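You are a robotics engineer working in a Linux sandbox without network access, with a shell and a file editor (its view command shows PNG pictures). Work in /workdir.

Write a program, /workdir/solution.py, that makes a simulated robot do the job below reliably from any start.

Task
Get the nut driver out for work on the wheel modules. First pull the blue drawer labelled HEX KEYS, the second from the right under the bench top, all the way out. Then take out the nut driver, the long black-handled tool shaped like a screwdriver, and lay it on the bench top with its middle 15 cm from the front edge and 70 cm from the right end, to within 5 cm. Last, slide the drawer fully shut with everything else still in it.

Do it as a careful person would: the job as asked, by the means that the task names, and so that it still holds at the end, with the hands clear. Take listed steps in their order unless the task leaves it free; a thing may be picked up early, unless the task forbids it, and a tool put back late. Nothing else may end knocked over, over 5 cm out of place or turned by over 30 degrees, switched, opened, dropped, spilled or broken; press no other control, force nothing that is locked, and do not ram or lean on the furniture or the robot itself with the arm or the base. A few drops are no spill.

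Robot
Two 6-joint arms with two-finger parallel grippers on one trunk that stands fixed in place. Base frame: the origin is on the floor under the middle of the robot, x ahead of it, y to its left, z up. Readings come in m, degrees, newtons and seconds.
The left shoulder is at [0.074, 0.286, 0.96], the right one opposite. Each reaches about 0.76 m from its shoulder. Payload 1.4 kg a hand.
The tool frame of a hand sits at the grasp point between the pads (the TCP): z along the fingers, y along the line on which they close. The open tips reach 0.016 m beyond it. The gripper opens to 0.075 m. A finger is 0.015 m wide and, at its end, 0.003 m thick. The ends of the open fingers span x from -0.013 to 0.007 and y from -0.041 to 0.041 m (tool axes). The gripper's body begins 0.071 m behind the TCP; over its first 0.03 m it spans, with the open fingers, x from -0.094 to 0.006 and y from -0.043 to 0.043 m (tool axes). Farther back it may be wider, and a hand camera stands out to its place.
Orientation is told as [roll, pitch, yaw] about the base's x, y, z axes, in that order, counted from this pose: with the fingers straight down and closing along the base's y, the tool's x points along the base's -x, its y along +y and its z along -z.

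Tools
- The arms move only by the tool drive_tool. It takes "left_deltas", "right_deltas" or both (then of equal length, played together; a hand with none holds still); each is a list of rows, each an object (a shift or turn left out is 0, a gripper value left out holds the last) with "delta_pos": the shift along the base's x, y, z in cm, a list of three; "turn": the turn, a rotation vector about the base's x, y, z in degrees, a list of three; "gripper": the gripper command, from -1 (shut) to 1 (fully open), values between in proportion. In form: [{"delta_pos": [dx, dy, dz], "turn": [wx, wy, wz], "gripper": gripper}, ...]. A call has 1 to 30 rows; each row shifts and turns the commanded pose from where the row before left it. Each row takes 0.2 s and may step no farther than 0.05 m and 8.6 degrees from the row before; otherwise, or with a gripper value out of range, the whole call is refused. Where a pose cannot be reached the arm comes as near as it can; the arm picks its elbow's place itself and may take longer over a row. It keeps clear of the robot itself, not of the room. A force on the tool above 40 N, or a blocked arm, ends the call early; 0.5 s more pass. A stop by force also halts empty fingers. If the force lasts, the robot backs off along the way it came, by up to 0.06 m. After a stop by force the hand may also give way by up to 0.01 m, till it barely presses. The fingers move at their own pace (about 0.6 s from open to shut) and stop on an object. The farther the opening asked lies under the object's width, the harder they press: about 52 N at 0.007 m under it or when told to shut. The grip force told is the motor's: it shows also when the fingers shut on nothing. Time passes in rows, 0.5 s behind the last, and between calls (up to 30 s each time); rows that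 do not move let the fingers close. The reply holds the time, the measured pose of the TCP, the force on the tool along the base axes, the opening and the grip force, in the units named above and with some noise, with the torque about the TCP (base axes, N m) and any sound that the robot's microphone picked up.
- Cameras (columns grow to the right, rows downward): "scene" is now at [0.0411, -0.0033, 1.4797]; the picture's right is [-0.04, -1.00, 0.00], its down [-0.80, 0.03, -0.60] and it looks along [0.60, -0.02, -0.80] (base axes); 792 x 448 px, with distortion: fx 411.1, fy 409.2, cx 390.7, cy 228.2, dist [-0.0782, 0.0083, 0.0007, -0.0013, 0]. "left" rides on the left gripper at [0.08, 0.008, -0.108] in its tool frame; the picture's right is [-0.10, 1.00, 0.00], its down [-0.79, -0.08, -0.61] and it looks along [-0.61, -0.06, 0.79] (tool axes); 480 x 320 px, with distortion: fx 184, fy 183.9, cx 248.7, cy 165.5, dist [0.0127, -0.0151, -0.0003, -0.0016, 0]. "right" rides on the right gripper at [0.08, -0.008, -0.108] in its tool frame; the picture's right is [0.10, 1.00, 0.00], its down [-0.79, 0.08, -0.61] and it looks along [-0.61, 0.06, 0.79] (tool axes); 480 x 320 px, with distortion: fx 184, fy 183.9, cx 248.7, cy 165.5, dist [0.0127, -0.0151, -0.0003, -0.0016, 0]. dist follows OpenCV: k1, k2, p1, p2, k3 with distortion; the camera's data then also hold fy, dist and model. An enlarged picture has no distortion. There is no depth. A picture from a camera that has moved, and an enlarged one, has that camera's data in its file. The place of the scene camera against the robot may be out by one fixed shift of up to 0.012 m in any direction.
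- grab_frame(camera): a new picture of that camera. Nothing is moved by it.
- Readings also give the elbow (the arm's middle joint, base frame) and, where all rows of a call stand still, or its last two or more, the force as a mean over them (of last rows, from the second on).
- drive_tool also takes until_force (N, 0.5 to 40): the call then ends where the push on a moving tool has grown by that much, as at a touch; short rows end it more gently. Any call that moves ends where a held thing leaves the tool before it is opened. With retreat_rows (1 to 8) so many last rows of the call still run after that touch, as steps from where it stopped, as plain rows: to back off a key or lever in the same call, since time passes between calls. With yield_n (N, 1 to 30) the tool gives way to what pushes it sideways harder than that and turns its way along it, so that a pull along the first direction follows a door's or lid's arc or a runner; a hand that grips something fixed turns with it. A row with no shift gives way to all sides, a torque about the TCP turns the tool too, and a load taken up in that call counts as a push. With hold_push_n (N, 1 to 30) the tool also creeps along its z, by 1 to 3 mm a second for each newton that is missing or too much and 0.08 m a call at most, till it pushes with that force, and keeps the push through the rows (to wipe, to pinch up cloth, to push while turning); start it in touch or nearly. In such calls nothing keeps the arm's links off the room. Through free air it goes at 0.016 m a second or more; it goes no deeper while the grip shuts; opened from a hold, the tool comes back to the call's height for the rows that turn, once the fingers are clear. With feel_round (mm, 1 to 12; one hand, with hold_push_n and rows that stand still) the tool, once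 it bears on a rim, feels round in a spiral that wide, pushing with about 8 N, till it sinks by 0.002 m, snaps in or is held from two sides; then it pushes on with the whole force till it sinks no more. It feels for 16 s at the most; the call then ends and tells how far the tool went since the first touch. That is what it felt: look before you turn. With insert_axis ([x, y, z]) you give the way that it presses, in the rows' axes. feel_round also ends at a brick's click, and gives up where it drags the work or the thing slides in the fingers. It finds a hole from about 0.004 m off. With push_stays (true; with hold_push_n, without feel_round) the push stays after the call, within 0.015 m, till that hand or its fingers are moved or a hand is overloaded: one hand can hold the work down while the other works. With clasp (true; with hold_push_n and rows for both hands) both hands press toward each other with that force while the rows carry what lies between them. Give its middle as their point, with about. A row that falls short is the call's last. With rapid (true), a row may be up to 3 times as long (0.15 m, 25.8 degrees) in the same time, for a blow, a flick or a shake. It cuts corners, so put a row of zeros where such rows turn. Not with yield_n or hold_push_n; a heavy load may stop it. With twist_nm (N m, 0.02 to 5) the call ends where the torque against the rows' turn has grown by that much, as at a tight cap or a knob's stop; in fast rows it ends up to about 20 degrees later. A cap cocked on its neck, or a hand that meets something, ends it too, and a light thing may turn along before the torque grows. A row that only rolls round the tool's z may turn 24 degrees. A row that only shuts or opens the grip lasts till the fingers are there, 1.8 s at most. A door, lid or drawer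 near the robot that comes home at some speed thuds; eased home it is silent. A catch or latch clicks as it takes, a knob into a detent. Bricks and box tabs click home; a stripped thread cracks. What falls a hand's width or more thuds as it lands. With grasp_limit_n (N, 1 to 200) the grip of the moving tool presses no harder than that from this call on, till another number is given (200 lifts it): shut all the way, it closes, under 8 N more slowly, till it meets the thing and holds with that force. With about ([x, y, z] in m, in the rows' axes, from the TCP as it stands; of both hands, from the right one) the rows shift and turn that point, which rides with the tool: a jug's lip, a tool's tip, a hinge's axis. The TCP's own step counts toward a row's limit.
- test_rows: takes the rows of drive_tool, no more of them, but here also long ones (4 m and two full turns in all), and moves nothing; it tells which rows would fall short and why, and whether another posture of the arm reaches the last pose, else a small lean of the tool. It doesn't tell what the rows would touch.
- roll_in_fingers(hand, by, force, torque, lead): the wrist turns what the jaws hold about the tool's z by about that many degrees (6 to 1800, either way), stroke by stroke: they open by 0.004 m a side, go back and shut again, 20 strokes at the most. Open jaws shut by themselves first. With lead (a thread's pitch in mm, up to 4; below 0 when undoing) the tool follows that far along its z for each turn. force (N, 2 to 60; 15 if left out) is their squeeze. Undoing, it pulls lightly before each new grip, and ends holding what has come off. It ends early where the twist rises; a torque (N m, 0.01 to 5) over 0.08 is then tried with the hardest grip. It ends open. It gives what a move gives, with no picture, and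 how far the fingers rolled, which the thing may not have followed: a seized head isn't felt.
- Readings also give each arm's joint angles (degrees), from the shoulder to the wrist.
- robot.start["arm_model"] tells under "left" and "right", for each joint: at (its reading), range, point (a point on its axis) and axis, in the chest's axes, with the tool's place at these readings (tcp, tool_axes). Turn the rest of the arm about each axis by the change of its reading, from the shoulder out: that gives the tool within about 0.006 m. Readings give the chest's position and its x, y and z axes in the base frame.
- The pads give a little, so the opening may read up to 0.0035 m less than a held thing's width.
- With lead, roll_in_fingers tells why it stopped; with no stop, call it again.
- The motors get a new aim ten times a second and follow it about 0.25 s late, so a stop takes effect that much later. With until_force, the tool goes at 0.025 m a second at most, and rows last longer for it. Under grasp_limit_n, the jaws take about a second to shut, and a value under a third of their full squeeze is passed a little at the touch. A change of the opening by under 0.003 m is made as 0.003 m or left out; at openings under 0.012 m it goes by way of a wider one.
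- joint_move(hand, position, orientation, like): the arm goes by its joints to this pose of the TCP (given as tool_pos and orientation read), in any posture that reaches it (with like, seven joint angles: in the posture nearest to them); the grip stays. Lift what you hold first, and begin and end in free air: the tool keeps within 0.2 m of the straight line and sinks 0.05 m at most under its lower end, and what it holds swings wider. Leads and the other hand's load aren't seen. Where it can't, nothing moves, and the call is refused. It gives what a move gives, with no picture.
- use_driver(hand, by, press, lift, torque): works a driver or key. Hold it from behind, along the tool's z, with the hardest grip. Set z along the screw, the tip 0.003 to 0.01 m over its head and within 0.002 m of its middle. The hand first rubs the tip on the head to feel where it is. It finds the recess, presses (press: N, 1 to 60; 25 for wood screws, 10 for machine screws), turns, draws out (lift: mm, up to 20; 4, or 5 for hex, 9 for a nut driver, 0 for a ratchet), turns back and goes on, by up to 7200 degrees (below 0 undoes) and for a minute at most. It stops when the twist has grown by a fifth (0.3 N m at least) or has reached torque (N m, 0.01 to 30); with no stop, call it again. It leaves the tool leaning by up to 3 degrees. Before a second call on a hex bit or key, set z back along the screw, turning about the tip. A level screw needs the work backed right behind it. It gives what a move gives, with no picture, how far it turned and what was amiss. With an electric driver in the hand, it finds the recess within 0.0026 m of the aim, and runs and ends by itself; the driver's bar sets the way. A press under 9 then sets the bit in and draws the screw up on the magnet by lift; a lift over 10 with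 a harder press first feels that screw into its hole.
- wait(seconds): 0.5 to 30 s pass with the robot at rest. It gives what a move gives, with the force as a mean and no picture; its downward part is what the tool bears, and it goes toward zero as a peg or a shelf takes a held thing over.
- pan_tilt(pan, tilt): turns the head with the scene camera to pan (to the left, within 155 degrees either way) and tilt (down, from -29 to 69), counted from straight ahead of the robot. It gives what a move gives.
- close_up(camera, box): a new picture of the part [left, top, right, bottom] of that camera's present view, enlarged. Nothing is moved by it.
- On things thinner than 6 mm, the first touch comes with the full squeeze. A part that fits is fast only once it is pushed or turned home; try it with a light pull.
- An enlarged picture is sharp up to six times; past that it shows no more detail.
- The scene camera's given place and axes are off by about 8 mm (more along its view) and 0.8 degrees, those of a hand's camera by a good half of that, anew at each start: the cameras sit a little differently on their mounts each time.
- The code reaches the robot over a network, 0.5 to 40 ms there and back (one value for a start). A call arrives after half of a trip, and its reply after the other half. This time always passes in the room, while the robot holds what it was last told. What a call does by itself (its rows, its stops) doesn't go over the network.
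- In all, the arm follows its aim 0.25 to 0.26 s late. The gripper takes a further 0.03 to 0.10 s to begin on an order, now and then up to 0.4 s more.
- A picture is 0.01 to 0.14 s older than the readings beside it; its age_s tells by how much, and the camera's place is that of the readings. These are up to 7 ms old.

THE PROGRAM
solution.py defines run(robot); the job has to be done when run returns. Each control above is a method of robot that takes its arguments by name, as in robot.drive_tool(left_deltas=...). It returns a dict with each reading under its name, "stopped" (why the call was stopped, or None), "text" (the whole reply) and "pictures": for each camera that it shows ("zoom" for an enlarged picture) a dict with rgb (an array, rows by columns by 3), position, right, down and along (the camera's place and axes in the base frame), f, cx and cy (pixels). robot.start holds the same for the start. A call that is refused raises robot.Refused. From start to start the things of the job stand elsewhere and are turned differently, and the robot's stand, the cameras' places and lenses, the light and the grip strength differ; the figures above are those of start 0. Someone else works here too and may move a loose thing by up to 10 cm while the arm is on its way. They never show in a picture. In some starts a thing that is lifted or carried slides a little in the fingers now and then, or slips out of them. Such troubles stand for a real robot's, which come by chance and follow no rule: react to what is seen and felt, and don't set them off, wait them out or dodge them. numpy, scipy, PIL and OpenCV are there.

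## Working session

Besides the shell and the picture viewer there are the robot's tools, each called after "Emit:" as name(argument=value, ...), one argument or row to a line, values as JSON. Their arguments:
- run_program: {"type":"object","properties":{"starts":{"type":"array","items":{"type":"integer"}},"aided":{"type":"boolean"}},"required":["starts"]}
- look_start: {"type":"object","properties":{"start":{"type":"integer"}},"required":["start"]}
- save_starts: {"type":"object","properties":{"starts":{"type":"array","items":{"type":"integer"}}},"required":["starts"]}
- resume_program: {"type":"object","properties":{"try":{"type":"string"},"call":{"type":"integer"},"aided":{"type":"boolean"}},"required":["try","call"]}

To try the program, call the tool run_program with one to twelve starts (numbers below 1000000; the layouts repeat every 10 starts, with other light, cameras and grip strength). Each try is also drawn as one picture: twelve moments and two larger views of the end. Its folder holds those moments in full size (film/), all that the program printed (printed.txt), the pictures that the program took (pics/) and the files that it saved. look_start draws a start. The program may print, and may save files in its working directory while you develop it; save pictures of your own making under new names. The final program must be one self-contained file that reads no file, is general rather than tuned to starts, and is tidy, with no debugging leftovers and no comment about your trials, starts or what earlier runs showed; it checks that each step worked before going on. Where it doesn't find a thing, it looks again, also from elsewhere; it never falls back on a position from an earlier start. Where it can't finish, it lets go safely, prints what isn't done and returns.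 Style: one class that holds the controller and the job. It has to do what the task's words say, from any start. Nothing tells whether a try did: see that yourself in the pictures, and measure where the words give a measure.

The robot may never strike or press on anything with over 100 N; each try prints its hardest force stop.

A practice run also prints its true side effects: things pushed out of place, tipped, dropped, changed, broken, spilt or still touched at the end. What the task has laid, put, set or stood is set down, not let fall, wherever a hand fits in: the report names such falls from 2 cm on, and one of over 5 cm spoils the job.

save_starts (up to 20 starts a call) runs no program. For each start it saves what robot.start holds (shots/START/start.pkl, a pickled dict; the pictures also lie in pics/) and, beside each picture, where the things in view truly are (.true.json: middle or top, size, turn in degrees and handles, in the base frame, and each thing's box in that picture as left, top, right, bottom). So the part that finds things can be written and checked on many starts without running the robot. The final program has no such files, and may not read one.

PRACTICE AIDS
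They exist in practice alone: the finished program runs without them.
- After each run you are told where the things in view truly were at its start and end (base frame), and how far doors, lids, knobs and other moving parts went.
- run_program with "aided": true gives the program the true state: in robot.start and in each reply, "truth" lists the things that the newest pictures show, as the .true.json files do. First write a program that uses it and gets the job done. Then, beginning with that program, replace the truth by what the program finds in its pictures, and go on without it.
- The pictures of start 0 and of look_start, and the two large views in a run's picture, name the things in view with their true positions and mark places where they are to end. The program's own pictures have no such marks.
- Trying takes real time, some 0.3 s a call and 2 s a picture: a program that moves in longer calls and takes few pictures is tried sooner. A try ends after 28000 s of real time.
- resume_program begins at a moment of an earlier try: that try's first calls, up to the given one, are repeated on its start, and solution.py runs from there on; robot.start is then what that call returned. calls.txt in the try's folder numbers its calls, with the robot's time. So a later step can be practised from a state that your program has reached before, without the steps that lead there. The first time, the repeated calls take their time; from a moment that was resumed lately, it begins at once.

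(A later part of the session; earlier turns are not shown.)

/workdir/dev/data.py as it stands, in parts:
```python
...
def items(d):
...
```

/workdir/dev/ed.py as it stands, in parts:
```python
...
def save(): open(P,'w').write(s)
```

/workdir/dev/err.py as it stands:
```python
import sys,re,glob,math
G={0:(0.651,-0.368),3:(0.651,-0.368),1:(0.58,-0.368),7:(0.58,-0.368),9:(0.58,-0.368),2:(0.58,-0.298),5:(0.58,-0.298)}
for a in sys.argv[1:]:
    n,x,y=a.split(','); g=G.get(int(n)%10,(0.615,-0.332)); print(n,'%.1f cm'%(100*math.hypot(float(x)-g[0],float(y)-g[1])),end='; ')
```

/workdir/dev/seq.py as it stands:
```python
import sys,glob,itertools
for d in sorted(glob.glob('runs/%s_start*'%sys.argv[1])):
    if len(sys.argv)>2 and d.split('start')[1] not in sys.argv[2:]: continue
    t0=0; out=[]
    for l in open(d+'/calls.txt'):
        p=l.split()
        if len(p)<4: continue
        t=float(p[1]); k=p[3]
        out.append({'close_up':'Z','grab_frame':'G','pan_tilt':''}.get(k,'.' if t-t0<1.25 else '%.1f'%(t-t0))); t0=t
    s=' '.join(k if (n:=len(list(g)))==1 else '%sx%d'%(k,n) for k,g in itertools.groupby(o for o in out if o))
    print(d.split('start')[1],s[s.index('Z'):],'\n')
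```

Emit:
run_program(
  starts=[120,121,122,123,124,125,126,127,128,129],
)

```text
start 120: the program ran to its end; ended at 339 s after 260 calls; force stops 0; side effects: none; picture: runs/040_start120/film.png
truly, at the start (base frame, m): hex key drawer middle [0.849, -0.29, 0.71], slid to 0.0 (shut 0.0, open 0.4); workbench right end top [0.46, -0.629, 0.86], turned -135.0 degrees; flanged bearing middle [0.516, -0.7, 0.864], turned -55.0 degrees; flanged bearing middle [0.495, -0.742, 0.864], turned -35.0 degrees; spur gear middle [0.583, -0.654, 0.866], turned 173.0 degrees; wiring drawer middle [0.471, -0.668, 0.71], slid to 0.0 (shut 0.0, open 0.4); square tube middle [0.446, -0.848, 0.873], turned -133.0 degrees
truly, at the end (base frame, m): hex key drawer middle [0.849, -0.29, 0.71], slid to -0.0 (shut 0.0, open 0.4); nut driver middle [0.648, -0.402, 0.875], turned -89.0 degrees; workbench right end top [0.46, -0.629, 0.86], turned -135.0 degrees; flanged bearing middle [0.516, -0.7, 0.864], turned -55.0 degrees; flanged bearing middle [0.495, -0.742, 0.864], turned -35.0 degrees; spur gear middle [0.583, -0.654, 0.866], turned 173.0 degrees; wiring drawer middle [0.471, -0.668, 0.71], slid to 0.0 (shut 0.0, open 0.4); square tube middle [0.446, -0.848, 0.873], turned -133.0 degrees
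truly, parts that move: hex key drawer slides from 0 (shut) to 400 (open) mm: 0 at the start, 0 to 400 on the way, -0 at the end; wiring drawer slides from 0 (shut) to 400 (open) mm: 0 at the start, 0 to 0 on the way, 0 at the end
Done: the nut driver lies in its place and the drawer is shut.

start 121: the program ran to its end; ended at 280 s after 221 calls; force stops 0; side effects: none; picture: runs/040_start121/film.png
truly, at the start (base frame, m): hex key drawer middle [0.778, -0.29, 0.71], slid to 0.0 (shut 0.0, open 0.4); workbench right end top [0.389, -0.629, 0.86], turned -135.0 degrees; flanged bearing middle [0.446, -0.7, 0.864], turned -55.0 degrees; flanged bearing middle [0.424, -0.742, 0.864], turned -35.0 degrees; spur gear middle [0.513, -0.654, 0.866], turned 173.0 degrees; wiring drawer middle [0.4, -0.668, 0.71], slid to 0.0 (shut 0.0, open 0.4); square tube middle [0.375, -0.848, 0.873], turned -133.0 degrees; big spur gear middle [0.594, -0.601, 0.866], turned 9.0 degrees; wash tub middle [0.516, -0.792, 0.895], turned -135.0 degrees
truly, at the end (base frame, m): hex key drawer middle [0.778, -0.29, 0.71], slid to -0.0 (shut 0.0, open 0.4); nut driver middle [0.579, -0.39, 0.875], turned 75.0 degrees; workbench right end top [0.389, -0.629, 0.86], turned -135.0 degrees; flanged bearing middle [0.446, -0.7, 0.864], turned -55.0 degrees; flanged bearing middle [0.424, -0.742, 0.864], turned -35.0 degrees; spur gear middle [0.513, -0.654, 0.866], turned 173.0 degrees; wiring drawer middle [0.4, -0.668, 0.71], slid to 0.0 (shut 0.0, open 0.4); big spur gear middle [0.594, -0.601, 0.866], turned 9.0 degrees; square tube middle [0.375, -0.848, 0.873], turned -133.0 degrees; wash tub middle [0.516, -0.792, 0.895], turned -135.0 degrees
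truly, parts that move: hex key drawer slides from 0 (shut) to 400 (open) mm: 0 at the start, 0 to 400 on the way, -0 at the end; wiring drawer slides from 0 (shut) to 400 (open) mm: 0 at the start, 0 to 0 on the way, 0 at the end; module four wheel turns from 0 (shut) to 360 (open) degrees: -0 at the start, -0 to -0 on the way, -0 at the end; module four steering fork turns from 0 (shut) to 360 (open) degrees: 42 at the start, 42 to 42 on the way, 42 at the end
Done: the nut driver lies in its place and the drawer is shut.

start 122: the program ran to its end; ended at 272 s after 218 calls; force stops 0; side effects: none; picture: runs/040_start122/film.png
truly, at the start (base frame, m): hex key drawer middle [0.778, -0.219, 0.71], slid to 0.0 (shut 0.0, open 0.4); workbench right end top [0.389, -0.559, 0.86], turned -135.0 degrees; flanged bearing middle [0.446, -0.629, 0.864], turned -55.0 degrees; flanged bearing middle [0.424, -0.672, 0.864], turned -35.0 degrees; spur gear middle [0.513, -0.583, 0.866], turned 173.0 degrees; square tube middle [0.375, -0.778, 0.873], turned -133.0 degrees; wiring drawer middle [0.4, -0.598, 0.71], slid to 0.0 (shut 0.0, open 0.4); big spur gear middle [0.594, -0.53, 0.866], turned 9.0 degrees; wash tub middle [0.516, -0.721, 0.895], turned -135.0 degrees; insulating tape middle [0.453, -0.396, 0.698], turned -135.0 degrees; grease brush middle [0.64, -0.584, 0.864], turned -132.0 degrees
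truly, at the end (base frame, m): hex key drawer middle [0.778, -0.219, 0.71], slid to -0.0 (shut 0.0, open 0.4); nut driver middle [0.58, -0.291, 0.875], turned 62.0 degrees; workbench right end top [0.389, -0.559, 0.86], turned -135.0 degrees; flanged bearing middle [0.446, -0.629, 0.864], turned -55.0 degrees; flanged bearing middle [0.424, -0.672, 0.864], turned -35.0 degrees; spur gear middle [0.513, -0.583, 0.866], turned 173.0 degrees; square tube middle [0.375, -0.778, 0.873], turned -133.0 degrees; wiring drawer middle [0.4, -0.598, 0.71], slid to 0.0 (shut 0.0, open 0.4); wash tub middle [0.516, -0.721, 0.895], turned -135.0 degrees; big spur gear middle [0.594, -0.53, 0.866], turned 9.0 degrees; grease brush middle [0.64, -0.584, 0.864], turned -132.0 degrees; vice jaw middle [0.257, -0.924, 0.917], slid to 0.0 (shut -0.043, open 0.032)
truly, parts that move: hex key drawer slides from 0 (shut) to 400 (open) mm: 0 at the start, 0 to 400 on the way, -0 at the end; wiring drawer slides from 0 (shut) to 400 (open) mm: 0 at the start, 0 to 0 on the way, 0 at the end; module four wheel turns from 0 (shut) to 360 (open) degrees: -0 at the start, -0 to -0 on the way, -0 at the end; module four steering fork turns from 0 (shut) to 360 (open) degrees: 42 at the start, 42 to 42 on the way, 42 at the end; vice jaw slides from -43 (shut) to 32 (open) mm: 0 at the start, 0 to 0 on the way, 0 at the end
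Done: the nut driver lies in its place and the drawer is shut.

start 123: the program ran to its end; ended at 308 s after 234 calls; force stops 0; side effects: none; picture: runs/040_start123/film.png
truly, at the start (base frame, m): hex key drawer middle [0.849, -0.29, 0.71], slid to 0.0 (shut 0.0, open 0.4); workbench right end top [0.46, -0.629, 0.86], turned -135.0 degrees
truly, at the end (base frame, m): hex key drawer middle [0.849, -0.29, 0.71], slid to -0.0 (shut 0.0, open 0.4); nut driver middle [0.638, -0.381, 0.872], turned 73.0 degrees; flanged bearing middle [0.516, -0.7, 0.864], turned -55.0 degrees; flanged bearing middle [0.495, -0.742, 0.864], turned -35.0 degrees; spur gear middle [0.583, -0.654, 0.866], turned 173.0 degrees; wiring drawer middle [0.471, -0.668, 0.71], slid to 0.0 (shut 0.0, open 0.4); square tube middle [0.446, -0.848, 0.873], turned -133.0 degrees
truly, parts that move: hex key drawer slides from 0 (shut) to 400 (open) mm: 0 at the start, 0 to 400 on the way, -0 at the end; wiring drawer slides from 0 (shut) to 400 (open) mm: 0 at the start, 0 to 0 on the way, 0 at the end
Done: the nut driver lies in its place and the drawer is shut.

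start 124: the program ran to its end; ended at 282 s after 228 calls; force stops 0; side effects: none; picture: runs/040_start124/film.png
truly, at the start (base frame, m): hex key drawer middle [0.814, -0.255, 0.71], slid to 0.0 (shut 0.0, open 0.4); workbench right end top [0.424, -0.594, 0.86], turned -135.0 degrees; flanged bearing middle [0.481, -0.665, 0.864], turned -55.0 degrees; flanged bearing middle [0.46, -0.707, 0.864], turned -35.0 degrees; spur gear middle [0.548, -0.619, 0.866], turned 173.0 degrees; wiring drawer middle [0.435, -0.633, 0.71], slid to 0.0 (shut 0.0, open 0.4); square tube middle [0.41, -0.813, 0.873], turned -133.0 degrees; big spur gear middle [0.629, -0.566, 0.866], turned 9.0 degrees; wash tub middle [0.552, -0.756, 0.895], turned -135.0 degrees
truly, at the end (base frame, m): hex key drawer middle [0.814, -0.255, 0.71], slid to -0.0 (shut 0.0, open 0.4); nut driver middle [0.62, -0.331, 0.875], turned 94.0 degrees; flanged bearing middle [0.481, -0.665, 0.864], turned -55.0 degrees; flanged bearing middle [0.46, -0.707, 0.864], turned -35.0 degrees; spur gear middle [0.548, -0.619, 0.866], turned 173.0 degrees; wiring drawer middle [0.435, -0.633, 0.71], slid to 0.0 (shut 0.0, open 0.4); square tube middle [0.41, -0.813, 0.873], turned -133.0 degrees; big spur gear middle [0.629, -0.566, 0.866], turned 9.0 degrees; wash tub middle [0.552, -0.756, 0.895], turned -135.0 degrees
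truly, parts that move: hex key drawer slides from 0 (shut) to 400 (open) mm: 0 at the start, 0 to 400 on the way, -0 at the end; wiring drawer slides from 0 (shut) to 400 (open) mm: 0 at the start, 0 to 0 on the way, 0 at the end
Done: the nut driver lies in its place and the drawer is shut.

start 125: the program ran to its end; ended at 252 s after 196 calls; force stops 0; side effects: none; picture: runs/040_start125/film.png
truly, at the start (base frame, m): hex key drawer middle [0.778, -0.219, 0.71], slid to 0.0 (shut 0.0, open 0.4); workbench right end top [0.389, -0.559, 0.86], turned -135.0 degrees; flanged bearing middle [0.446, -0.629, 0.864], turned -55.0 degrees; flanged bearing middle [0.424, -0.672, 0.864], turned -35.0 degrees; spur gear middle [0.513, -0.583, 0.866], turned 173.0 degrees; square tube middle [0.375, -0.778, 0.873], turned -133.0 degrees; wiring drawer middle [0.4, -0.598, 0.71], slid to 0.0 (shut 0.0, open 0.4); big spur gear middle [0.594, -0.53, 0.866], turned 9.0 degrees; insulating tape middle [0.453, -0.396, 0.698], turned -135.0 degrees; wash tub middle [0.516, -0.721, 0.895], turned -135.0 degrees; grease brush middle [0.64, -0.584, 0.864], turned -132.0 degrees
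truly, at the end (base frame, m): hex key drawer middle [0.778, -0.219, 0.71], slid to -0.0 (shut 0.0, open 0.4); nut driver middle [0.59, -0.28, 0.875], turned -90.0 degrees; workbench right end top [0.389, -0.559, 0.86], turned -135.0 degrees; flanged bearing middle [0.446, -0.629, 0.864], turned -55.0 degrees; flanged bearing middle [0.424, -0.672, 0.864], turned -35.0 degrees; spur gear middle [0.513, -0.583, 0.866], turned 173.0 degrees; square tube middle [0.375, -0.778, 0.873], turned -133.0 degrees; wiring drawer middle [0.4, -0.598, 0.71], slid to 0.0 (shut 0.0, open 0.4); big spur gear middle [0.594, -0.53, 0.866], turned 9.0 degrees; wash tub middle [0.516, -0.721, 0.895], turned -135.0 degrees; grease brush middle [0.64, -0.584, 0.864], turned -132.0 degrees
truly, parts that move: hex key drawer slides from 0 (shut) to 400 (open) mm: 0 at the start, 0 to 400 on the way, -0 at the end; wiring drawer slides from 0 (shut) to 400 (open) mm: 0 at the start, 0 to 0 on the way, 0 at the end
Done: the nut driver lies in its place and the drawer is shut.

start 126: the program ran to its end; ended at 262 s after 197 calls; force stops 0; side effects: none; picture: runs/040_start126/film.png
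truly, at the start (base frame, m): hex key drawer middle [0.814, -0.255, 0.71], slid to 0.0 (shut 0.0, open 0.4); workbench right end top [0.424, -0.594, 0.86], turned -135.0 degrees; flanged bearing middle [0.481, -0.665, 0.864], turned -55.0 degrees; flanged bearing middle [0.46, -0.707, 0.864], turned -35.0 degrees; spur gear middle [0.548, -0.619, 0.866], turned 173.0 degrees; wiring drawer middle [0.435, -0.633, 0.71], slid to 0.0 (shut 0.0, open 0.4); square tube middle [0.41, -0.813, 0.873], turned -133.0 degrees; big spur gear middle [0.629, -0.566, 0.866], turned 9.0 degrees; wash tub middle [0.552, -0.756, 0.895], turned -135.0 degrees
truly, at the end (base frame, m): hex key drawer middle [0.814, -0.255, 0.71], slid to -0.0 (shut 0.0, open 0.4); nut driver middle [0.615, -0.334, 0.875], turned -90.0 degrees; workbench right end top [0.424, -0.594, 0.86], turned -135.0 degrees; flanged bearing middle [0.46, -0.707, 0.864], turned -35.0 degrees; spur gear middle [0.548, -0.619, 0.866], turned 173.0 degrees; wiring drawer middle [0.435, -0.633, 0.71], slid to 0.0 (shut 0.0, open 0.4); square tube middle [0.41, -0.813, 0.873], turned -133.0 degrees; big spur gear middle [0.629, -0.566, 0.866], turned 9.0 degrees; wash tub middle [0.552, -0.756, 0.895], turned -135.0 degrees
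truly, parts that move: hex key drawer slides from 0 (shut) to 400 (open) mm: 0 at the start, 0 to 400 on the way, -0 at the end; wiring drawer slides from 0 (shut) to 400 (open) mm: 0 at the start, 0 to 0 on the way, 0 at the end
Done: the nut driver lies in its place and the drawer is shut.

start 127: the program ran to its end; ended at 316 s after 232 calls; force stops 0; side effects: none; picture: runs/040_start127/film.png
truly, at the start (base frame, m): hex key drawer middle [0.778, -0.29, 0.71], slid to 0.0 (shut 0.0, open 0.4); workbench right end top [0.389, -0.629, 0.86], turned -135.0 degrees; flanged bearing middle [0.446, -0.7, 0.864], turned -55.0 degrees; flanged bearing middle [0.424, -0.742, 0.864], turned -35.0 degrees; spur gear middle [0.513, -0.654, 0.866], turned 173.0 degrees; wiring drawer middle [0.4, -0.668, 0.71], slid to 0.0 (shut 0.0, open 0.4); square tube middle [0.375, -0.848, 0.873], turned -133.0 degrees; big spur gear middle [0.594, -0.601, 0.866], turned 9.0 degrees; wash tub middle [0.516, -0.792, 0.895], turned -135.0 degrees
truly, at the end (base frame, m): hex key drawer middle [0.778, -0.29, 0.71], slid to -0.0 (shut 0.0, open 0.4); nut driver middle [0.557, -0.383, 0.875], turned -89.0 degrees; workbench right end top [0.389, -0.629, 0.86], turned -135.0 degrees; flanged bearing middle [0.446, -0.7, 0.864], turned -55.0 degrees; spur gear middle [0.513, -0.654, 0.866], turned 173.0 degrees; flanged bearing middle [0.424, -0.742, 0.864], turned -35.0 degrees; wiring drawer middle [0.4, -0.668, 0.71], slid to 0.0 (shut 0.0, open 0.4); big spur gear middle [0.594, -0.601, 0.866], turned 9.0 degrees; square tube middle [0.375, -0.848, 0.873], turned -133.0 degrees; red wire spool middle [0.46, -0.672, 0.714], turned -135.0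 degrees; wash tub middle [0.516, -0.792, 0.895], turned -135.0 degrees; white wire spool middle [0.347, -0.785, 0.714], turned -135.0 degrees; black wire spool middle [0.424, -0.749, 0.714], turned -135.0 degrees
truly, parts that move: hex key drawer slides from 0 (shut) to 400 (open) mm: 0 at the start, 0 to 400 on the way, -0 at the end; wiring drawer slides from 0 (shut) to 400 (open) mm: 0 at the start, 0 to 0 on the way, 0 at the end
Done: the nut driver lies in its place and the drawer is shut.

start 128: the program ran to its end; ended at 230 s after 163 calls; force stops 0; side effects: none; picture: runs/040_start128/film.png
truly, at the start (base frame, m): hex key drawer middle [0.813, -0.255, 0.71], slid to 0.0 (shut 0.0, open 0.4); workbench right end top [0.424, -0.594, 0.86], turned -135.0 degrees
truly, at the end (base frame, m): hex key drawer middle [0.813, -0.255, 0.71], slid to -0.0 (shut 0.0, open 0.4); nut driver middle [0.622, -0.362, 0.875], turned 59.0 degrees; flanged bearing middle [0.481, -0.665, 0.864], turned -55.0 degrees; flanged bearing middle [0.46, -0.707, 0.864], turned -35.0 degrees; spur gear middle [0.548, -0.619, 0.866], turned 173.0 degrees; wiring drawer middle [0.435, -0.633, 0.71], slid to 0.0 (shut 0.0, open 0.4); square tube middle [0.41, -0.813, 0.873], turned -133.0 degrees; big spur gear middle [0.629, -0.566, 0.866], turned 9.0 degrees; wash tub middle [0.552, -0.757, 0.895], turned -135.0 degrees
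truly, parts that move: hex key drawer slides from 0 (shut) to 400 (open) mm: 0 at the start, 0 to 400 on the way, -0 at the end; wiring drawer slides from 0 (shut) to 400 (open) mm: 0 at the start, 0 to 0 on the way, 0 at the end
Done: the nut driver lies in its place and the drawer is shut.

start 129: the program ran to its end; ended at 254 s after 202 calls; force stops 0; side effects: none; picture: runs/040_start129/film.png
truly, at the start (base frame, m): hex key drawer middle [0.778, -0.29, 0.71], slid to 0.0 (shut 0.0, open 0.4); workbench right end top [0.389, -0.629, 0.86], turned -135.0 degrees; flanged bearing middle [0.446, -0.7, 0.864], turned -55.0 degrees; flanged bearing middle [0.424, -0.742, 0.864], turned -35.0 degrees; spur gear middle [0.513, -0.654, 0.866], turned 173.0 degrees; wiring drawer middle [0.4, -0.668, 0.71], slid to 0.0 (shut 0.0, open 0.4); square tube middle [0.375, -0.848, 0.873], turned -133.0 degrees; big spur gear middle [0.594, -0.601, 0.866], turned 9.0 degrees; wash tub middle [0.516, -0.792, 0.895], turned -135.0 degrees
truly, at the end (base frame, m): hex key drawer middle [0.778, -0.29, 0.71], slid to -0.0 (shut 0.0, open 0.4); nut driver middle [0.583, -0.388, 0.875], turned 48.0 degrees; workbench right end top [0.389, -0.629, 0.86], turned -135.0 degrees; flanged bearing middle [0.446, -0.7, 0.864], turned -55.0 degrees; flanged bearing middle [0.424, -0.742, 0.864], turned -35.0 degrees; spur gear middle [0.513, -0.654, 0.866], turned 173.0 degrees; wiring drawer middle [0.4, -0.668, 0.71], slid to 0.0 (shut 0.0, open 0.4); big spur gear middle [0.594, -0.601, 0.866], turned 9.0 degrees; square tube middle [0.375, -0.848, 0.873], turned -133.0 degrees; wash tub middle [0.516, -0.792, 0.895], turned -135.0 degrees
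truly, parts that move: hex key drawer slides from 0 (shut) to 400 (open) mm: 0 at the start, 0 to 400 on the way, -0 at the end; wiring drawer slides from 0 (shut) to 400 (open) mm: 0 at the start, 0 to 0 on the way, 0 at the end
Done: the nut driver lies in its place and the drawer is shut.
```

```bash
cd /workdir && python3 dev/err.py 120,0.648,-0.402 121,0.579,-0.39 122,0.58,-0.291 123,0.638,-0.381 124,0.62,-0.331 125,0.59,-0.28 126,0.615,-0.334 127,0.557,-0.383 128,0.622,-0.362 129,0.583,-0.388; echo; python3 - <<'E'
import numpy as np
D={120:((0.849,-0.29),(0.648,-0.402)),121:((0.778,-0.29),(0.579,-0.39)),122:((0.778,-0.219),(0.58,-0.291)),123:((0.849,-0.29),(0.638,-0.381)),124:((0.814,-0.255),(0.62,-0.331)),125:((0.778,-0.219),(0.59,-0.28)),126:((0.814,-0.255),(0.615,-0.334)),127:((0.778,-0.29),(0.557,-0.383)),128:((0.813,-0.255),(0.622,-0.362)),129:((0.778,-0.29),(0.583,-0.388))}
for k,(d,n) in D.items():
    e=np.array(n)-(np.array(d)+(-0.199,-0.077))
    inw=np.array([1,-1])/2**.5; lf=np.array([1,1])/2**.5
    print(k, 'inward %.1f left %.1f  dist %.1f'%(100*e@inw,100*e@lf,100*np.linalg.norm(e)))
E
python3 dev/seq.py 040; ls runs/040_start123 runs/040_start123/film
```

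```text
120 3.4 cm; 121 2.2 cm; 122 0.7 cm; 123 1.8 cm; 124 0.5 cm; 125 2.1 cm; 126 0.2 cm; 127 2.7 cm; 128 3.1 cm; 129 2.0 cm; 
120 inward 2.3 left -2.6  dist 3.5
121 inward 1.6 left -1.6  dist 2.3
122 inward -0.3 left 0.4  dist 0.5
123 inward 0.1 left -1.8  dist 1.8
124 inward 0.3 left 0.4  dist 0.5
125 inward -0.4 left 1.9  dist 1.9
126 inward 0.1 left -0.1  dist 0.2
127 inward -0.4 left -2.7  dist 2.7
128 inward 2.7 left -1.6  dist 3.1
129 inward 1.8 left -1.2  dist 2.1
120 Zx2 . 6.6 . 2.1 G 1.8 . 1.3 1.9x2 2.0 1.9 2.0 .x21 1.5 1.4 1.7 2.5 6.2 Zx3 1.4 6.3 2.2 G 1.5 G . 1.6 .x18 2.8 3.2 4.8 2.4 .x11 1.6 . 4.4 Zx2 1.7 4.4 . G 1.5 G . 1.3 .x12 2.5 .x2 1.6 .x10 1.5 . 4.4 Zx2 1.7 4.5 . G 1.7 G . 1.4 .x13 2.6 .x2 1.6 .x9 1.6 . 4.4 Zx2 . 6.3 1.8 G 1.8 .x13 2.0 1.9x2 2.0 1.9 .x2 1.5 2.9 6.7 . Z 1.5 4.5 2.1 2.0 .x26 1.9 3.1 4.6 . Zx2 

121 Zx2 . 5.7 2.1 G 1.8 .x16 1.3 1.8 2.0 1.9 2.0 1.9 .x4 1.6 . 1.8 2.7 3.1 Z . 3.1 1.7 G 1.8 .x12 1.3 .x27 1.6 . 1.7 2.5 3.1 Zx3 1.4 4.7 2.2 G 1.3 G . 1.5 .x16 2.5 3.3 4.3 2.4 .x15 1.6 . 5.3 Zx2 . 3.1 1.8 1.7 1.8 . 2.0x4 1.9 .x2 1.6 2.8 5.9 Z 1.4 4.3 2.2 1.9 .x37 2.0 3.1 4.4 . Zx2 

122 Zx2 . 5.3 2.2 G 1.8 .x18 2.0 1.9 2.0 1.9x2 .x24 1.5 . 1.8 2.5 3.0 Zx3 1.5 6.5 2.2 G 1.4 G . 1.5 .x19 2.6 3.2 4.0 2.4 .x15 1.6 . 3.4 Zx2 . 3.0 1.8 1.7 1.8 . 1.9 2.0 1.9x2 2.0 .x2 1.6 2.8 5.2 Z 1.4 4.7 2.1 2.0 .x56 1.9 3.1 4.7 . Zx2 

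123 Zx2 . 6.6 2.2 G 1.8 .x8 1.3 1.9 2.0 1.9x2 2.0 .x25 1.6 . 1.7 2.4 6.4 Zx3 1.3 4.4 2.2 G 1.4 G . 1.5 .x18 2.6 . 1.5 2.3 4.6 Zx3 1.6 4.5 2.1 G 1.3 G . 1.5 .x18 2.5 3.3 4.2 2.4 .x15 1.6 . 5.2 Zx2 . 6.6 1.7x2 1.8 . 1.9x2 2.0 1.9 2.0 . 1.3 1.6 2.8 6.7 . Z 1.4 4.5 2.1 1.9 .x43 1.9 3.1 4.4 . Zx2 

124 Zx2 . 5.5 2.1 G 1.8 .x22 1.9 2.0 1.9x3 .x31 1.4 . 1.7 2.6 3.2 Zx3 1.5 6.7 2.1 G 1.3 G . 1.6 .x18 2.7 3.3 4.0 2.4 .x13 1.7 1.6 . 4.4 Zx2 . 3.1 1.7x2 1.8 . 1.9x2 2.0 1.9x2 .x2 1.6 3.0 5.6 Z 1.3 4.6 2.2 1.9 .x57 1.9 3.1 4.6 . Zx2 

125 Zx2 . 5.3 2.2 G 1.8 .x14 1.9 2.0 1.9 2.0 1.9 .x22 1.3 . 1.7 2.7 2.9 Zx3 1.4 5.2 2.2 G 1.5 G . 1.5 .x16 2.6 3.1 4.0 2.4 .x14 1.5 . 4.6 Zx2 . 3.1 1.7 1.8x2 . 1.9 2.0x2 1.9 2.0 .x2 1.6 2.9 5.2 Z 1.3 4.6 2.1 2.0 .x44 1.9 3.1 4.6 . Zx2 

126 Zx2 1.3 6.5 2.1 G 1.8 .x15 2.0x2 1.9x2 2.0 .x22 1.3 . 1.8 2.4 6.5 Zx3 1.4 5.0 2.2 G 1.3 G . 1.6 .x15 2.6 3.0 4.1 2.4 .x13 1.6 . 4.7 Zx2 . 6.5 1.7 1.8 1.7 . 1.8 1.9 2.0 1.9 2.0 .x2 1.5 2.9 6.4 Z 1.3 4.5 2.2 1.9 .x46 2.0 3.0 4.6 . Zx2 

127 Zx2 1.3 6.7 2.2 G 1.9 .x12 1.7 .x2 1.6 2.6 6.5 Zx3 . 6.5 2.1 G 1.8 .x9 1.6 1.7 1.8x2 1.7 .x18 1.4 . 1.6 2.7 6.4 Zx3 1.6 4.9 1.9 G 1.4 G . 1.6 .x17 2.5 3.3 4.3 2.4 .x16 1.6 . 4.6 Zx2 . 6.6 1.5 .x5 1.7 1.5 6.5 Zx3 . 6.5 1.8 G 1.9 .x13 2.0x4 1.9 .x2 1.6 2.9 6.6 Z 1.3 4.3 2.2 2.0 .x34 1.9 3.1 4.3 . Zx2 

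128 Zx2 . 6.5 2.2 G 1.8 .x5 1.9 2.0 1.9 2.0 1.9 .x14 1.3 . 1.6 2.4 6.5 Zx3 . 5.1 2.1 G 1.7 G . 1.6 .x16 2.5 3.1 5.7 2.4 .x12 1.6 . 3.2 Zx2 . 6.5 1.7 1.8 1.7 . 1.8 1.9 2.0 1.9 2.0 .x2 1.6 2.7 6.6 Z 1.6 4.5 2.1 2.0 .x30 1.9 3.1 4.4 1.3 Zx2 

129 Zx2 . 5.9 2.1 G 1.8 .x15 1.7 1.9 2.0 1.9x2 .x24 1.3 . 1.8 2.6 3.0 Zx3 . 4.9 2.1 G 1.4 G . 1.6 .x19 2.7 3.3 4.8 2.4 .x15 1.5x2 . 3.0 Zx2 . 3.1 1.7 1.8 1.7 . 1.9 2.0 1.9x2 2.0 . 1.3 1.6 2.8 5.8 Z 1.3 4.3 2.2 1.9 .x42 2.0 3.0 4.2 . Zx2 

runs/040_start123:
calls.txt
film
film.png
pics
printed.txt
solution.py

runs/040_start123/film:
00_0s.png
01_14s.png
02_30s.png
03_53s.png
04_69s.png
05_95s.png
06_113s.png
07_144s.png
08_169s.png
09_217s.png
10_257s.png
11_308s.png
```

View /workdir/runs/040_start123/film.png

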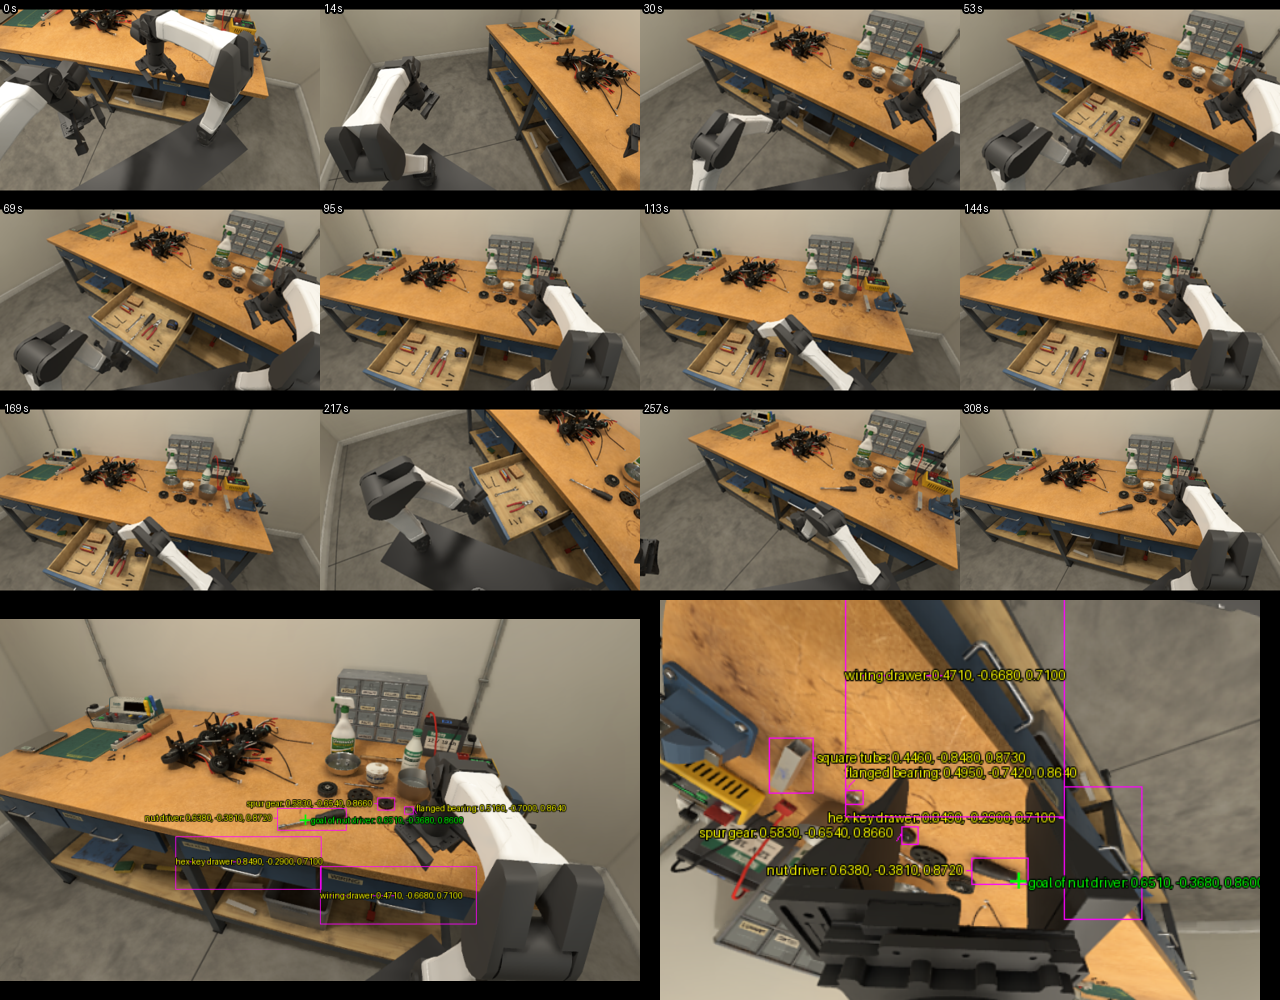

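View /workdir/runs/040_start120/film.png

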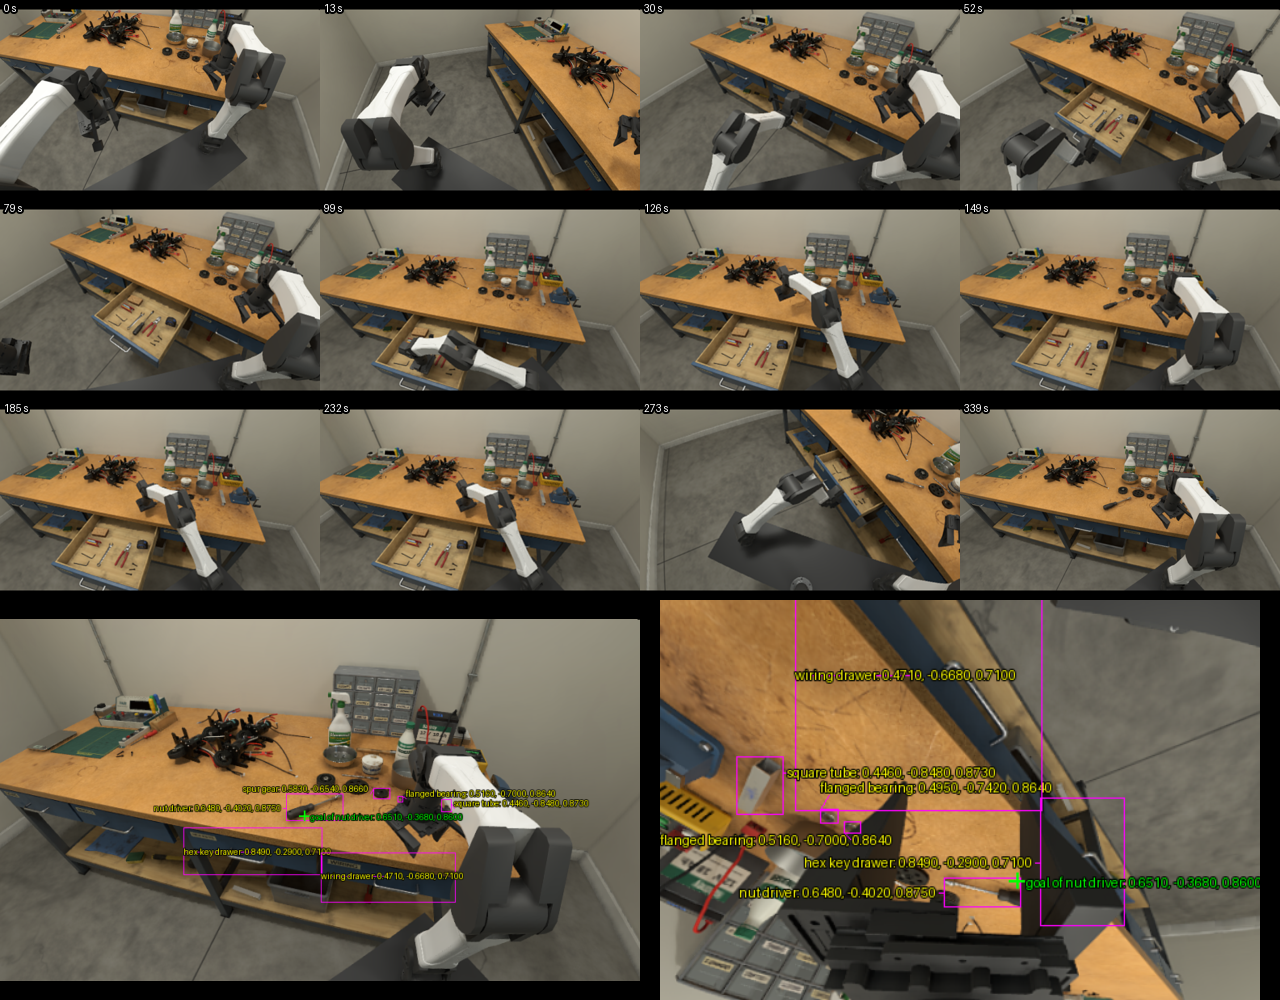

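```bash
cd /workdir && cat dev/calls.sh; echo; sed -n 1,50p runs/040_start127/calls.txt | cut -c1-160; cat runs/040_start127/printed.txt; ls runs/040_start127/pics runs/040_start123/pics runs/040_start120/pics
```

```text
awk -v a=$2 -v b=$3 '{d=$2-t; t=$2; if ($1>=a && $1<=b && (d>1.02 || $4!="drive_tool") && $4!="pan_tilt") printf "%s:%s%.1f ", $1, ($4=="drive_tool"?"":substr($4,1,1)), d}' runs/$1/calls.txt; echo

1 3.7 s drive_tool
2 5.2 s drive_tool
3 6.5 s pan_tilt
4 6.5 s grab_frame
5 8.1 s pan_tilt
6 8.2 s grab_frame
7 10.2 s pan_tilt
8 10.2 s close_up
9 11.5 s pan_tilt
10 11.5 s close_up
11 12.8 s drive_tool
12 19.5 s drive_tool
13 21.7 s drive_tool
14 21.7 s grab_frame
15 23.6 s drive_tool
16 24.5 s drive_tool
17 25.4 s drive_tool
18 26.4 s drive_tool
19 27.3 s drive_tool
20 28.3 s drive_tool
21 29.2 s drive_tool
22 30.1 s drive_tool
23 31.1 s drive_tool
24 32.0 s drive_tool
25 33.1 s drive_tool
26 33.8 s drive_tool
27 34.8 s drive_tool
28 36.5 s drive_tool
29 37.5 s drive_tool
30 38.4 s drive_tool
31 40.0 s drive_tool
32 42.6 s drive_tool
33 49.1 s drive_tool
34 50.5 s pan_tilt
35 50.6 s close_up
36 51.8 s pan_tilt
37 51.8 s close_up
38 53.3 s pan_tilt
39 53.4 s close_up
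40 54.5 s drive_tool
41 61.0 s drive_tool
42 63.1 s drive_tool
43 63.2 s grab_frame
44 65.0 s drive_tool
45 66.0 s drive_tool
46 66.9 s drive_tool
47 67.9 s drive_tool
48 68.8 s drive_tool
49 69.8 s drive_tool
50 70.7 s drive_tool
Done: the nut driver lies in its place and the drawer is shut.
runs/040_start120/pics:
000_left.json
000_left.png
000_right.json
000_right.png
000_scene.json
000_scene.png
005_scene.json
005_scene.png
007_scene.json
007_scene.png
010_scene.json
010_scene.png
012_scene.json
012_scene.png
016_zoom.json
016_zoom.png
018_zoom.json
018_zoom.png
024_left.json
024_left.png
068_zoom.json
068_zoom.png
070_zoom.json
070_zoom.png
073_zoom.json
073_zoom.png
078_right.json
078_right.png
080_right.json
080_right.png
127_zoom.json
127_zoom.png
130_zoom.json
130_zoom.png
134_right.json
134_right.png
137_right.json
137_right.png
173_zoom.json
173_zoom.png
176_zoom.json
176_zoom.png
180_right.json
180_right.png
182_right.json
182_right.png
218_zoom.json
218_zoom.png
221_zoom.json
221_zoom.png
225_left.json
225_left.png
255_zoom.json
255_zoom.png
293_zoom.json
293_zoom.png
295_zoom.json
295_zoom.png

runs/040_start123/pics:
000_left.json
000_left.png
000_right.json
000_right.png
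000_scene.json
000_scene.png
005_scene.json
005_scene.png
007_scene.json
007_scene.png
010_scene.json
010_scene.png
012_scene.json
012_scene.png
015_zoom.json
015_zoom.png
018_zoom.json
018_zoom.png
023_left.json
023_left.png
080_zoom.json
080_zoom.png
082_zoom.json
082_zoom.png
085_zoom.json
085_zoom.png
090_right.json
090_right.png
092_right.json
092_right.png
124_zoom.json
124_zoom.png
126_zoom.json
126_zoom.png
128_zoom.json
128_zoom.png
133_right.json
133_right.png
136_right.json
136_right.png
185_zoom.json
185_zoom.png
187_zoom.json
187_zoom.png
209_zoom.json
209_zoom.png
266_zoom.json
266_zoom.png
268_zoom.json
268_zoom.png

runs/040_start127/pics:
000_left.json
000_left.png
000_right.json
000_right.png
000_scene.json
000_scene.png
005_scene.json
005_scene.png
007_scene.json
007_scene.png
009_zoom.json
009_zoom.png
011_zoom.json
011_zoom.png
016_left.json
016_left.png
042_zoom.json
042_zoom.png
044_zoom.json
044_zoom.png
046_zoom.json
046_zoom.png
052_left.json
052_left.png
100_zoom.json
100_zoom.png
102_zoom.json
102_zoom.png
105_zoom.json
105_zoom.png
110_right.json
110_right.png
112_right.json
112_right.png
162_zoom.json
162_zoom.png
165_zoom.json
165_zoom.png
180_zoom.json
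180_zoom.png
182_zoom.json
182_zoom.png
184_zoom.json
184_zoom.png
189_left.json
189_left.png
218_zoom.json
218_zoom.png
265_zoom.json
265_zoom.png
267_zoom.json
267_zoom.png
```

View /workdir/runs/040_start127/film.png

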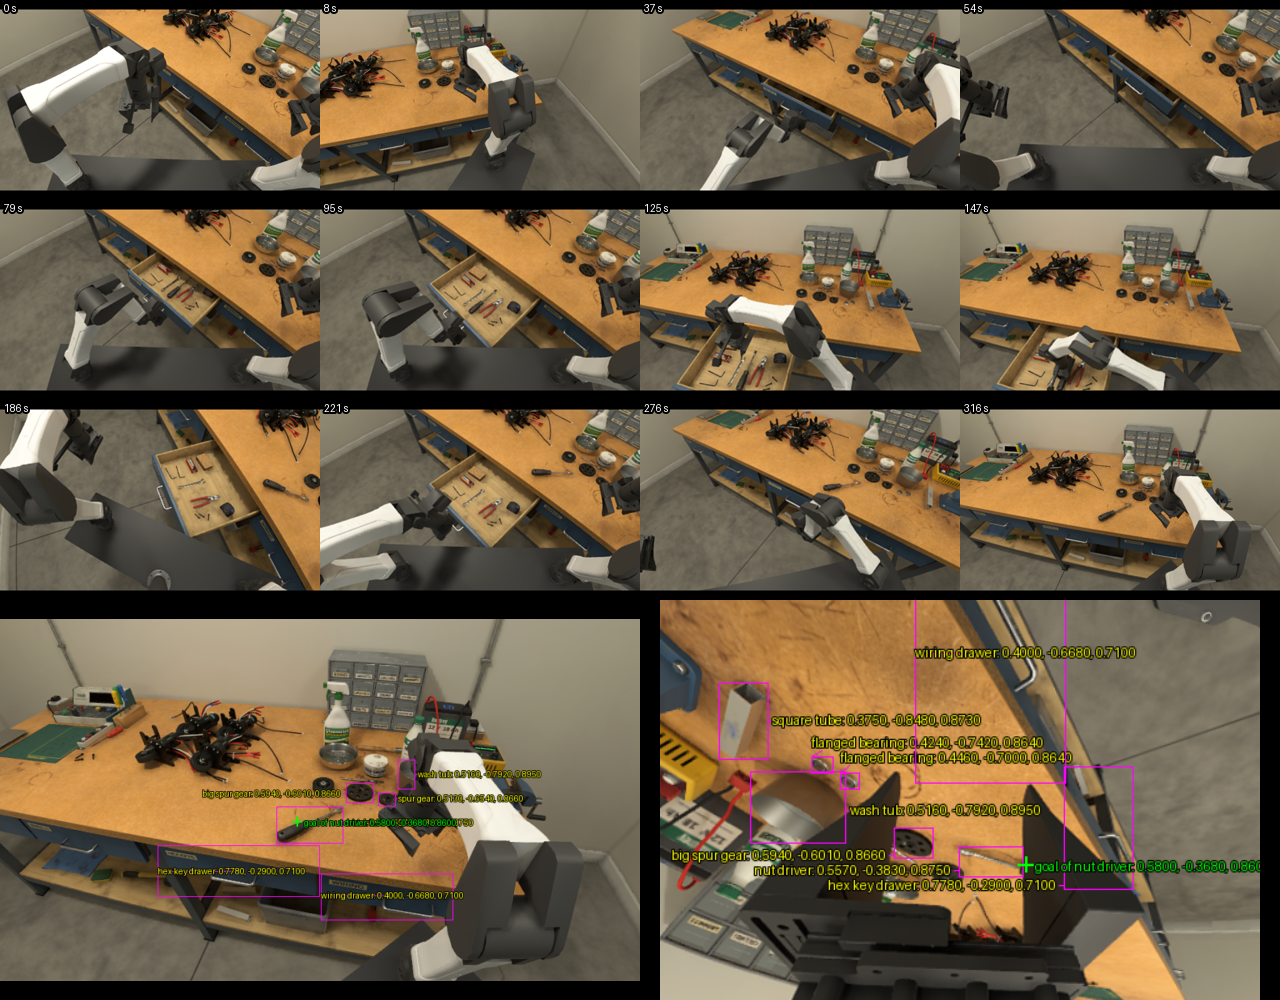

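```bash
cd /workdir && cat dev/hook.py; echo ------; cat dev/hook3.py; echo ------; cat dev/harness.py | head -60
```

```text
# ---- practice logging ----
import time as _t
np.set_printoptions(precision=3,suppress=True,linewidth=220)
_LOG=open('log.txt','w')
def _log(*a): print(*a,file=_LOG,flush=True)
def _f(v):
    if isinstance(v,np.ndarray): return str(np.round(v,3)) if v.shape!=(3,3) else 'z'+str(np.round(v[:,2],2))
    if isinstance(v,dict): return '{pic}' if 'rgb' in v else str({k:round(float(x),1) for k,x in v.items()})
    if callable(v): return 'fn'
    if isinstance(v,(tuple,list)): return '('+','.join(_f(x) for x in v)+')' if len(v)<8 else '(..)'
    if isinstance(v,float): return '%.3f'%v
    return str(v)
class _Rob:
    def __init__(s,r): s.r=r; s.start=r.start; s.Refused=r.Refused; s.n=0; s.truth={}
    def __getattr__(s,name):
        def f(**k):
            r=getattr(s.r,name)(**k); s.n+=1
            for t in r.get('truth',[]):
                s.truth[t['name']]=t
                if t['name']=='nut driver' and r['pictures']: _log('      truth driver',t['centre'],t.get('handles'),t['yaw'],t['tilt'])
            if name=='drive_tool':
                h='left' if 'left_deltas' in k else 'right'
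                _log('      #%d t%.1f %s n%d'%(s.n,r['time'],h[0],len(k[h+'_deltas'])),r[h+'_tool_pos'],r[h+'_orientation'],'F',r[h+'_contact_force'],'g',r[h+'_finger_gap'],'q',np.round(r[h+'_joint angles']).astype(int))
                std=('time:','left_','right_','chest ','head pan','left joints allow','right joints allow','stops so far')
                for ln in r['text'].split('\n'):
                    if not ln.startswith(std): _log('  !! #%d'%s.n,ln[:400], '| stopped' if r['stopped'] else '')
            elif r.get('pictures'): _log('      #%d %s'%(s.n,name),k)
            return r
        return f
_depth=[0]
def _wrap(name):
    g=getattr(NutDriverJob,name)
    def f(self,*a,**k):
        _depth[0]+=1; t=_t.process_time()
        try: r=g(self,*a,**k)
        finally: _depth[0]-=1
        _log('%s%s%s -> %s  [#%d %.1fs]'%('.'*_depth[0],name,_f(a),_f(r),self.robot.n,_t.process_time()-t))
        if name in ('find_bench','find_drawer'): _log('eye',self.eye_error,'corner',self.corner,'yaw',np.degrees(np.arctan2(self.axes[1,0],self.axes[0,0])),'goal',self.goal())
        if name=='choose_bar_grip': _log('grip',self.bar_grip)
        if name=='see_drawer': _log('out',self.drawn_out(r))
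        return r
    setattr(NutDriverJob,name,f)
for _n in 'find_bench find_drawer right_end find_bar bar_from_above choose_bar_grip grab_bar grab_bar_again sight_handle slide_drawer pull_to_stop press_drawer see_drawer feel drivers_in find_driver handle_below place_costs choose_grip choose_laying pick carry fetch let_go open_drawer shut_drawer lay_out_driver park'.split():
    if hasattr(NutDriverJob,_n): _wrap(_n)
def run(robot):
    NutDriverJob(_Rob(robot)).run()
------


# ---- practice logging: the driver in the fingers ----
def _inhand(self,tag):
    self.robot.grab_frame(camera='right')
    t=self.robot.truth.get('nut driver')
    if not t: return
    p,f=self.pose('right'); h=np.array(t['handles'][0]); c=np.array(t['centre']); a=(c-h)/np.linalg.norm(c-h)
    _log('HELD',tag,'tcp',self.to_bench(p),'handle in tool',(h-p)@f,'axis in tool',a@f,'tilt',t['tilt'],'gap',self.gap('right'))
_carry=NutDriverJob.carry
_on=[False]
def _carry2(self,*a):
    _inhand(self,'gripped'); _on[0]=True
    try: return _carry(self,*a)
    finally: _on[0]=False; _inhand(self,'end')
NutDriverJob.carry=_carry2
_follow=NutDriverJob.follow
def _follow2(self,*a):
    r=_follow(self,*a)
    if _on[0]: _inhand(self,'  step')
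    return r
NutDriverJob.follow=_follow2
------
"""python3 dev/harness.py START BODYFILE: practice build that runs BODY with the job object j from a resumed moment."""
import pickle,json,sys,textwrap
import numpy as np
s=pickle.load(open('shots/%s/start.pkl'%sys.argv[1],'rb'))
js=json.dumps({k:s[k] for k in ('arm_model','chest position','chest axes')},default=lambda a:np.asarray(a).tolist())
src=open('dev/job.py').read()+'''

import json
def run(robot):
    class R:
        Refused=robot.Refused
        start={**robot.start,**json.loads(%r),'pictures':robot.grab_frame(camera='scene')['pictures']}
        def __getattr__(s,n): return getattr(robot,n)
    np.set_printoptions(precision=3,suppress=True,linewidth=200)
    j=NutDriverJob(R())
    def held(tag):
        t=[t for t in robot.grab_frame(camera='right')['truth'] if t['name']=='nut driver'][0]
        p,f=j.pose('right'); h=np.array(t['handles'][0]); c=np.array(t['centre']); a=(c-h)/np.linalg.norm(c-h)
        print(tag,p,'handle',(h-p)@f,'axis',a@f,'gap',j.gap('right'),'F',j.state['right_contact_force'])
''' % js + textwrap.indent(open(sys.argv[2]).read(),'    ')
open('solution.py','w').write(src)
```

```bash
cd /workdir && python3 - <<'E'
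from PIL import Image
fs=['runs/040_start120/pics/%s.png'%n for n in ('127_zoom','173_zoom','218_zoom','134_right','137_right','182_right')]
W=Image.new('RGB',(1440,720))
for i,f in enumerate(fs):
    im=Image.open(f).convert('RGB'); im.thumbnail((480,360)); W.paste(im,(480*(i%3),360*(i//3)))
W.save('/tmp/m120.png')
E
```

```text
(no output)
```

View /tmp/m120.png

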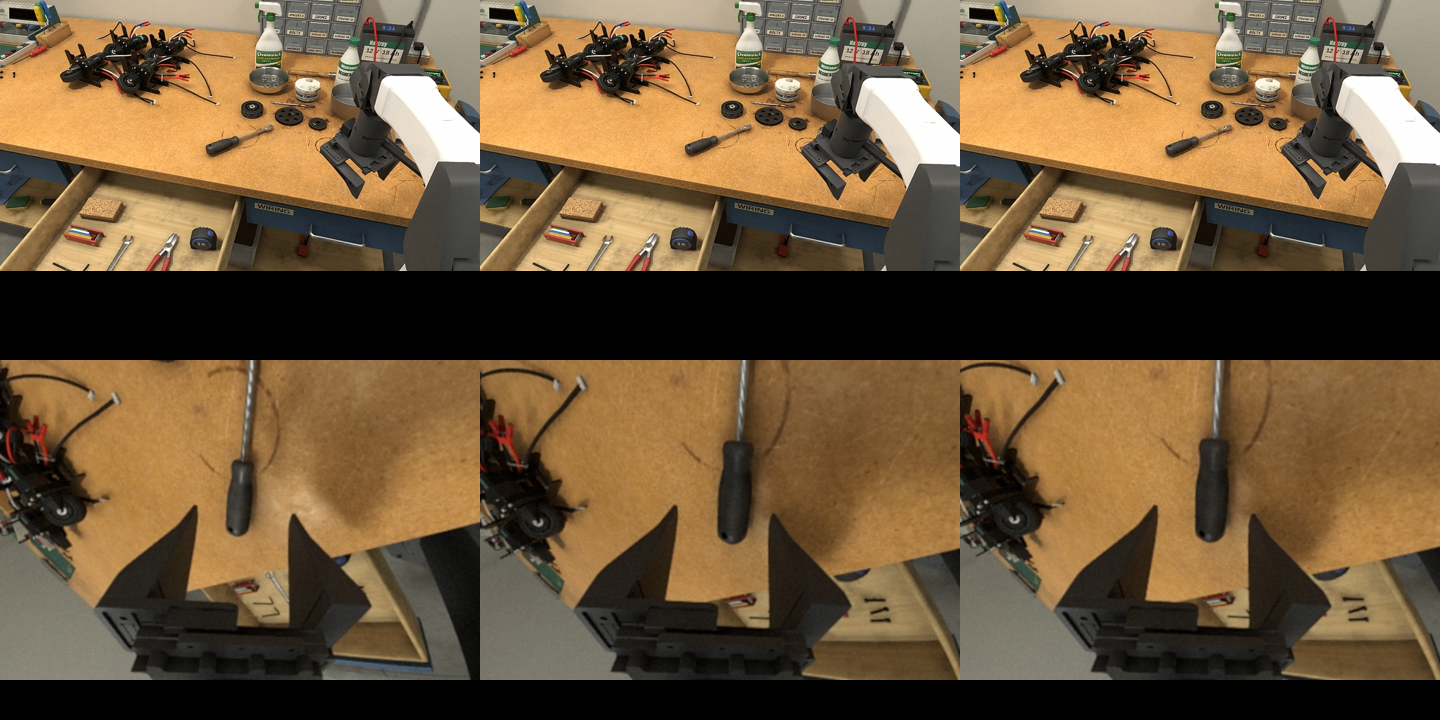

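```bash
cd /workdir && cp dev/job.py dev/job_v040.py && cat dev/job.py dev/hook.py dev/hook3.py > solution.py
```

```text
(no output)
```

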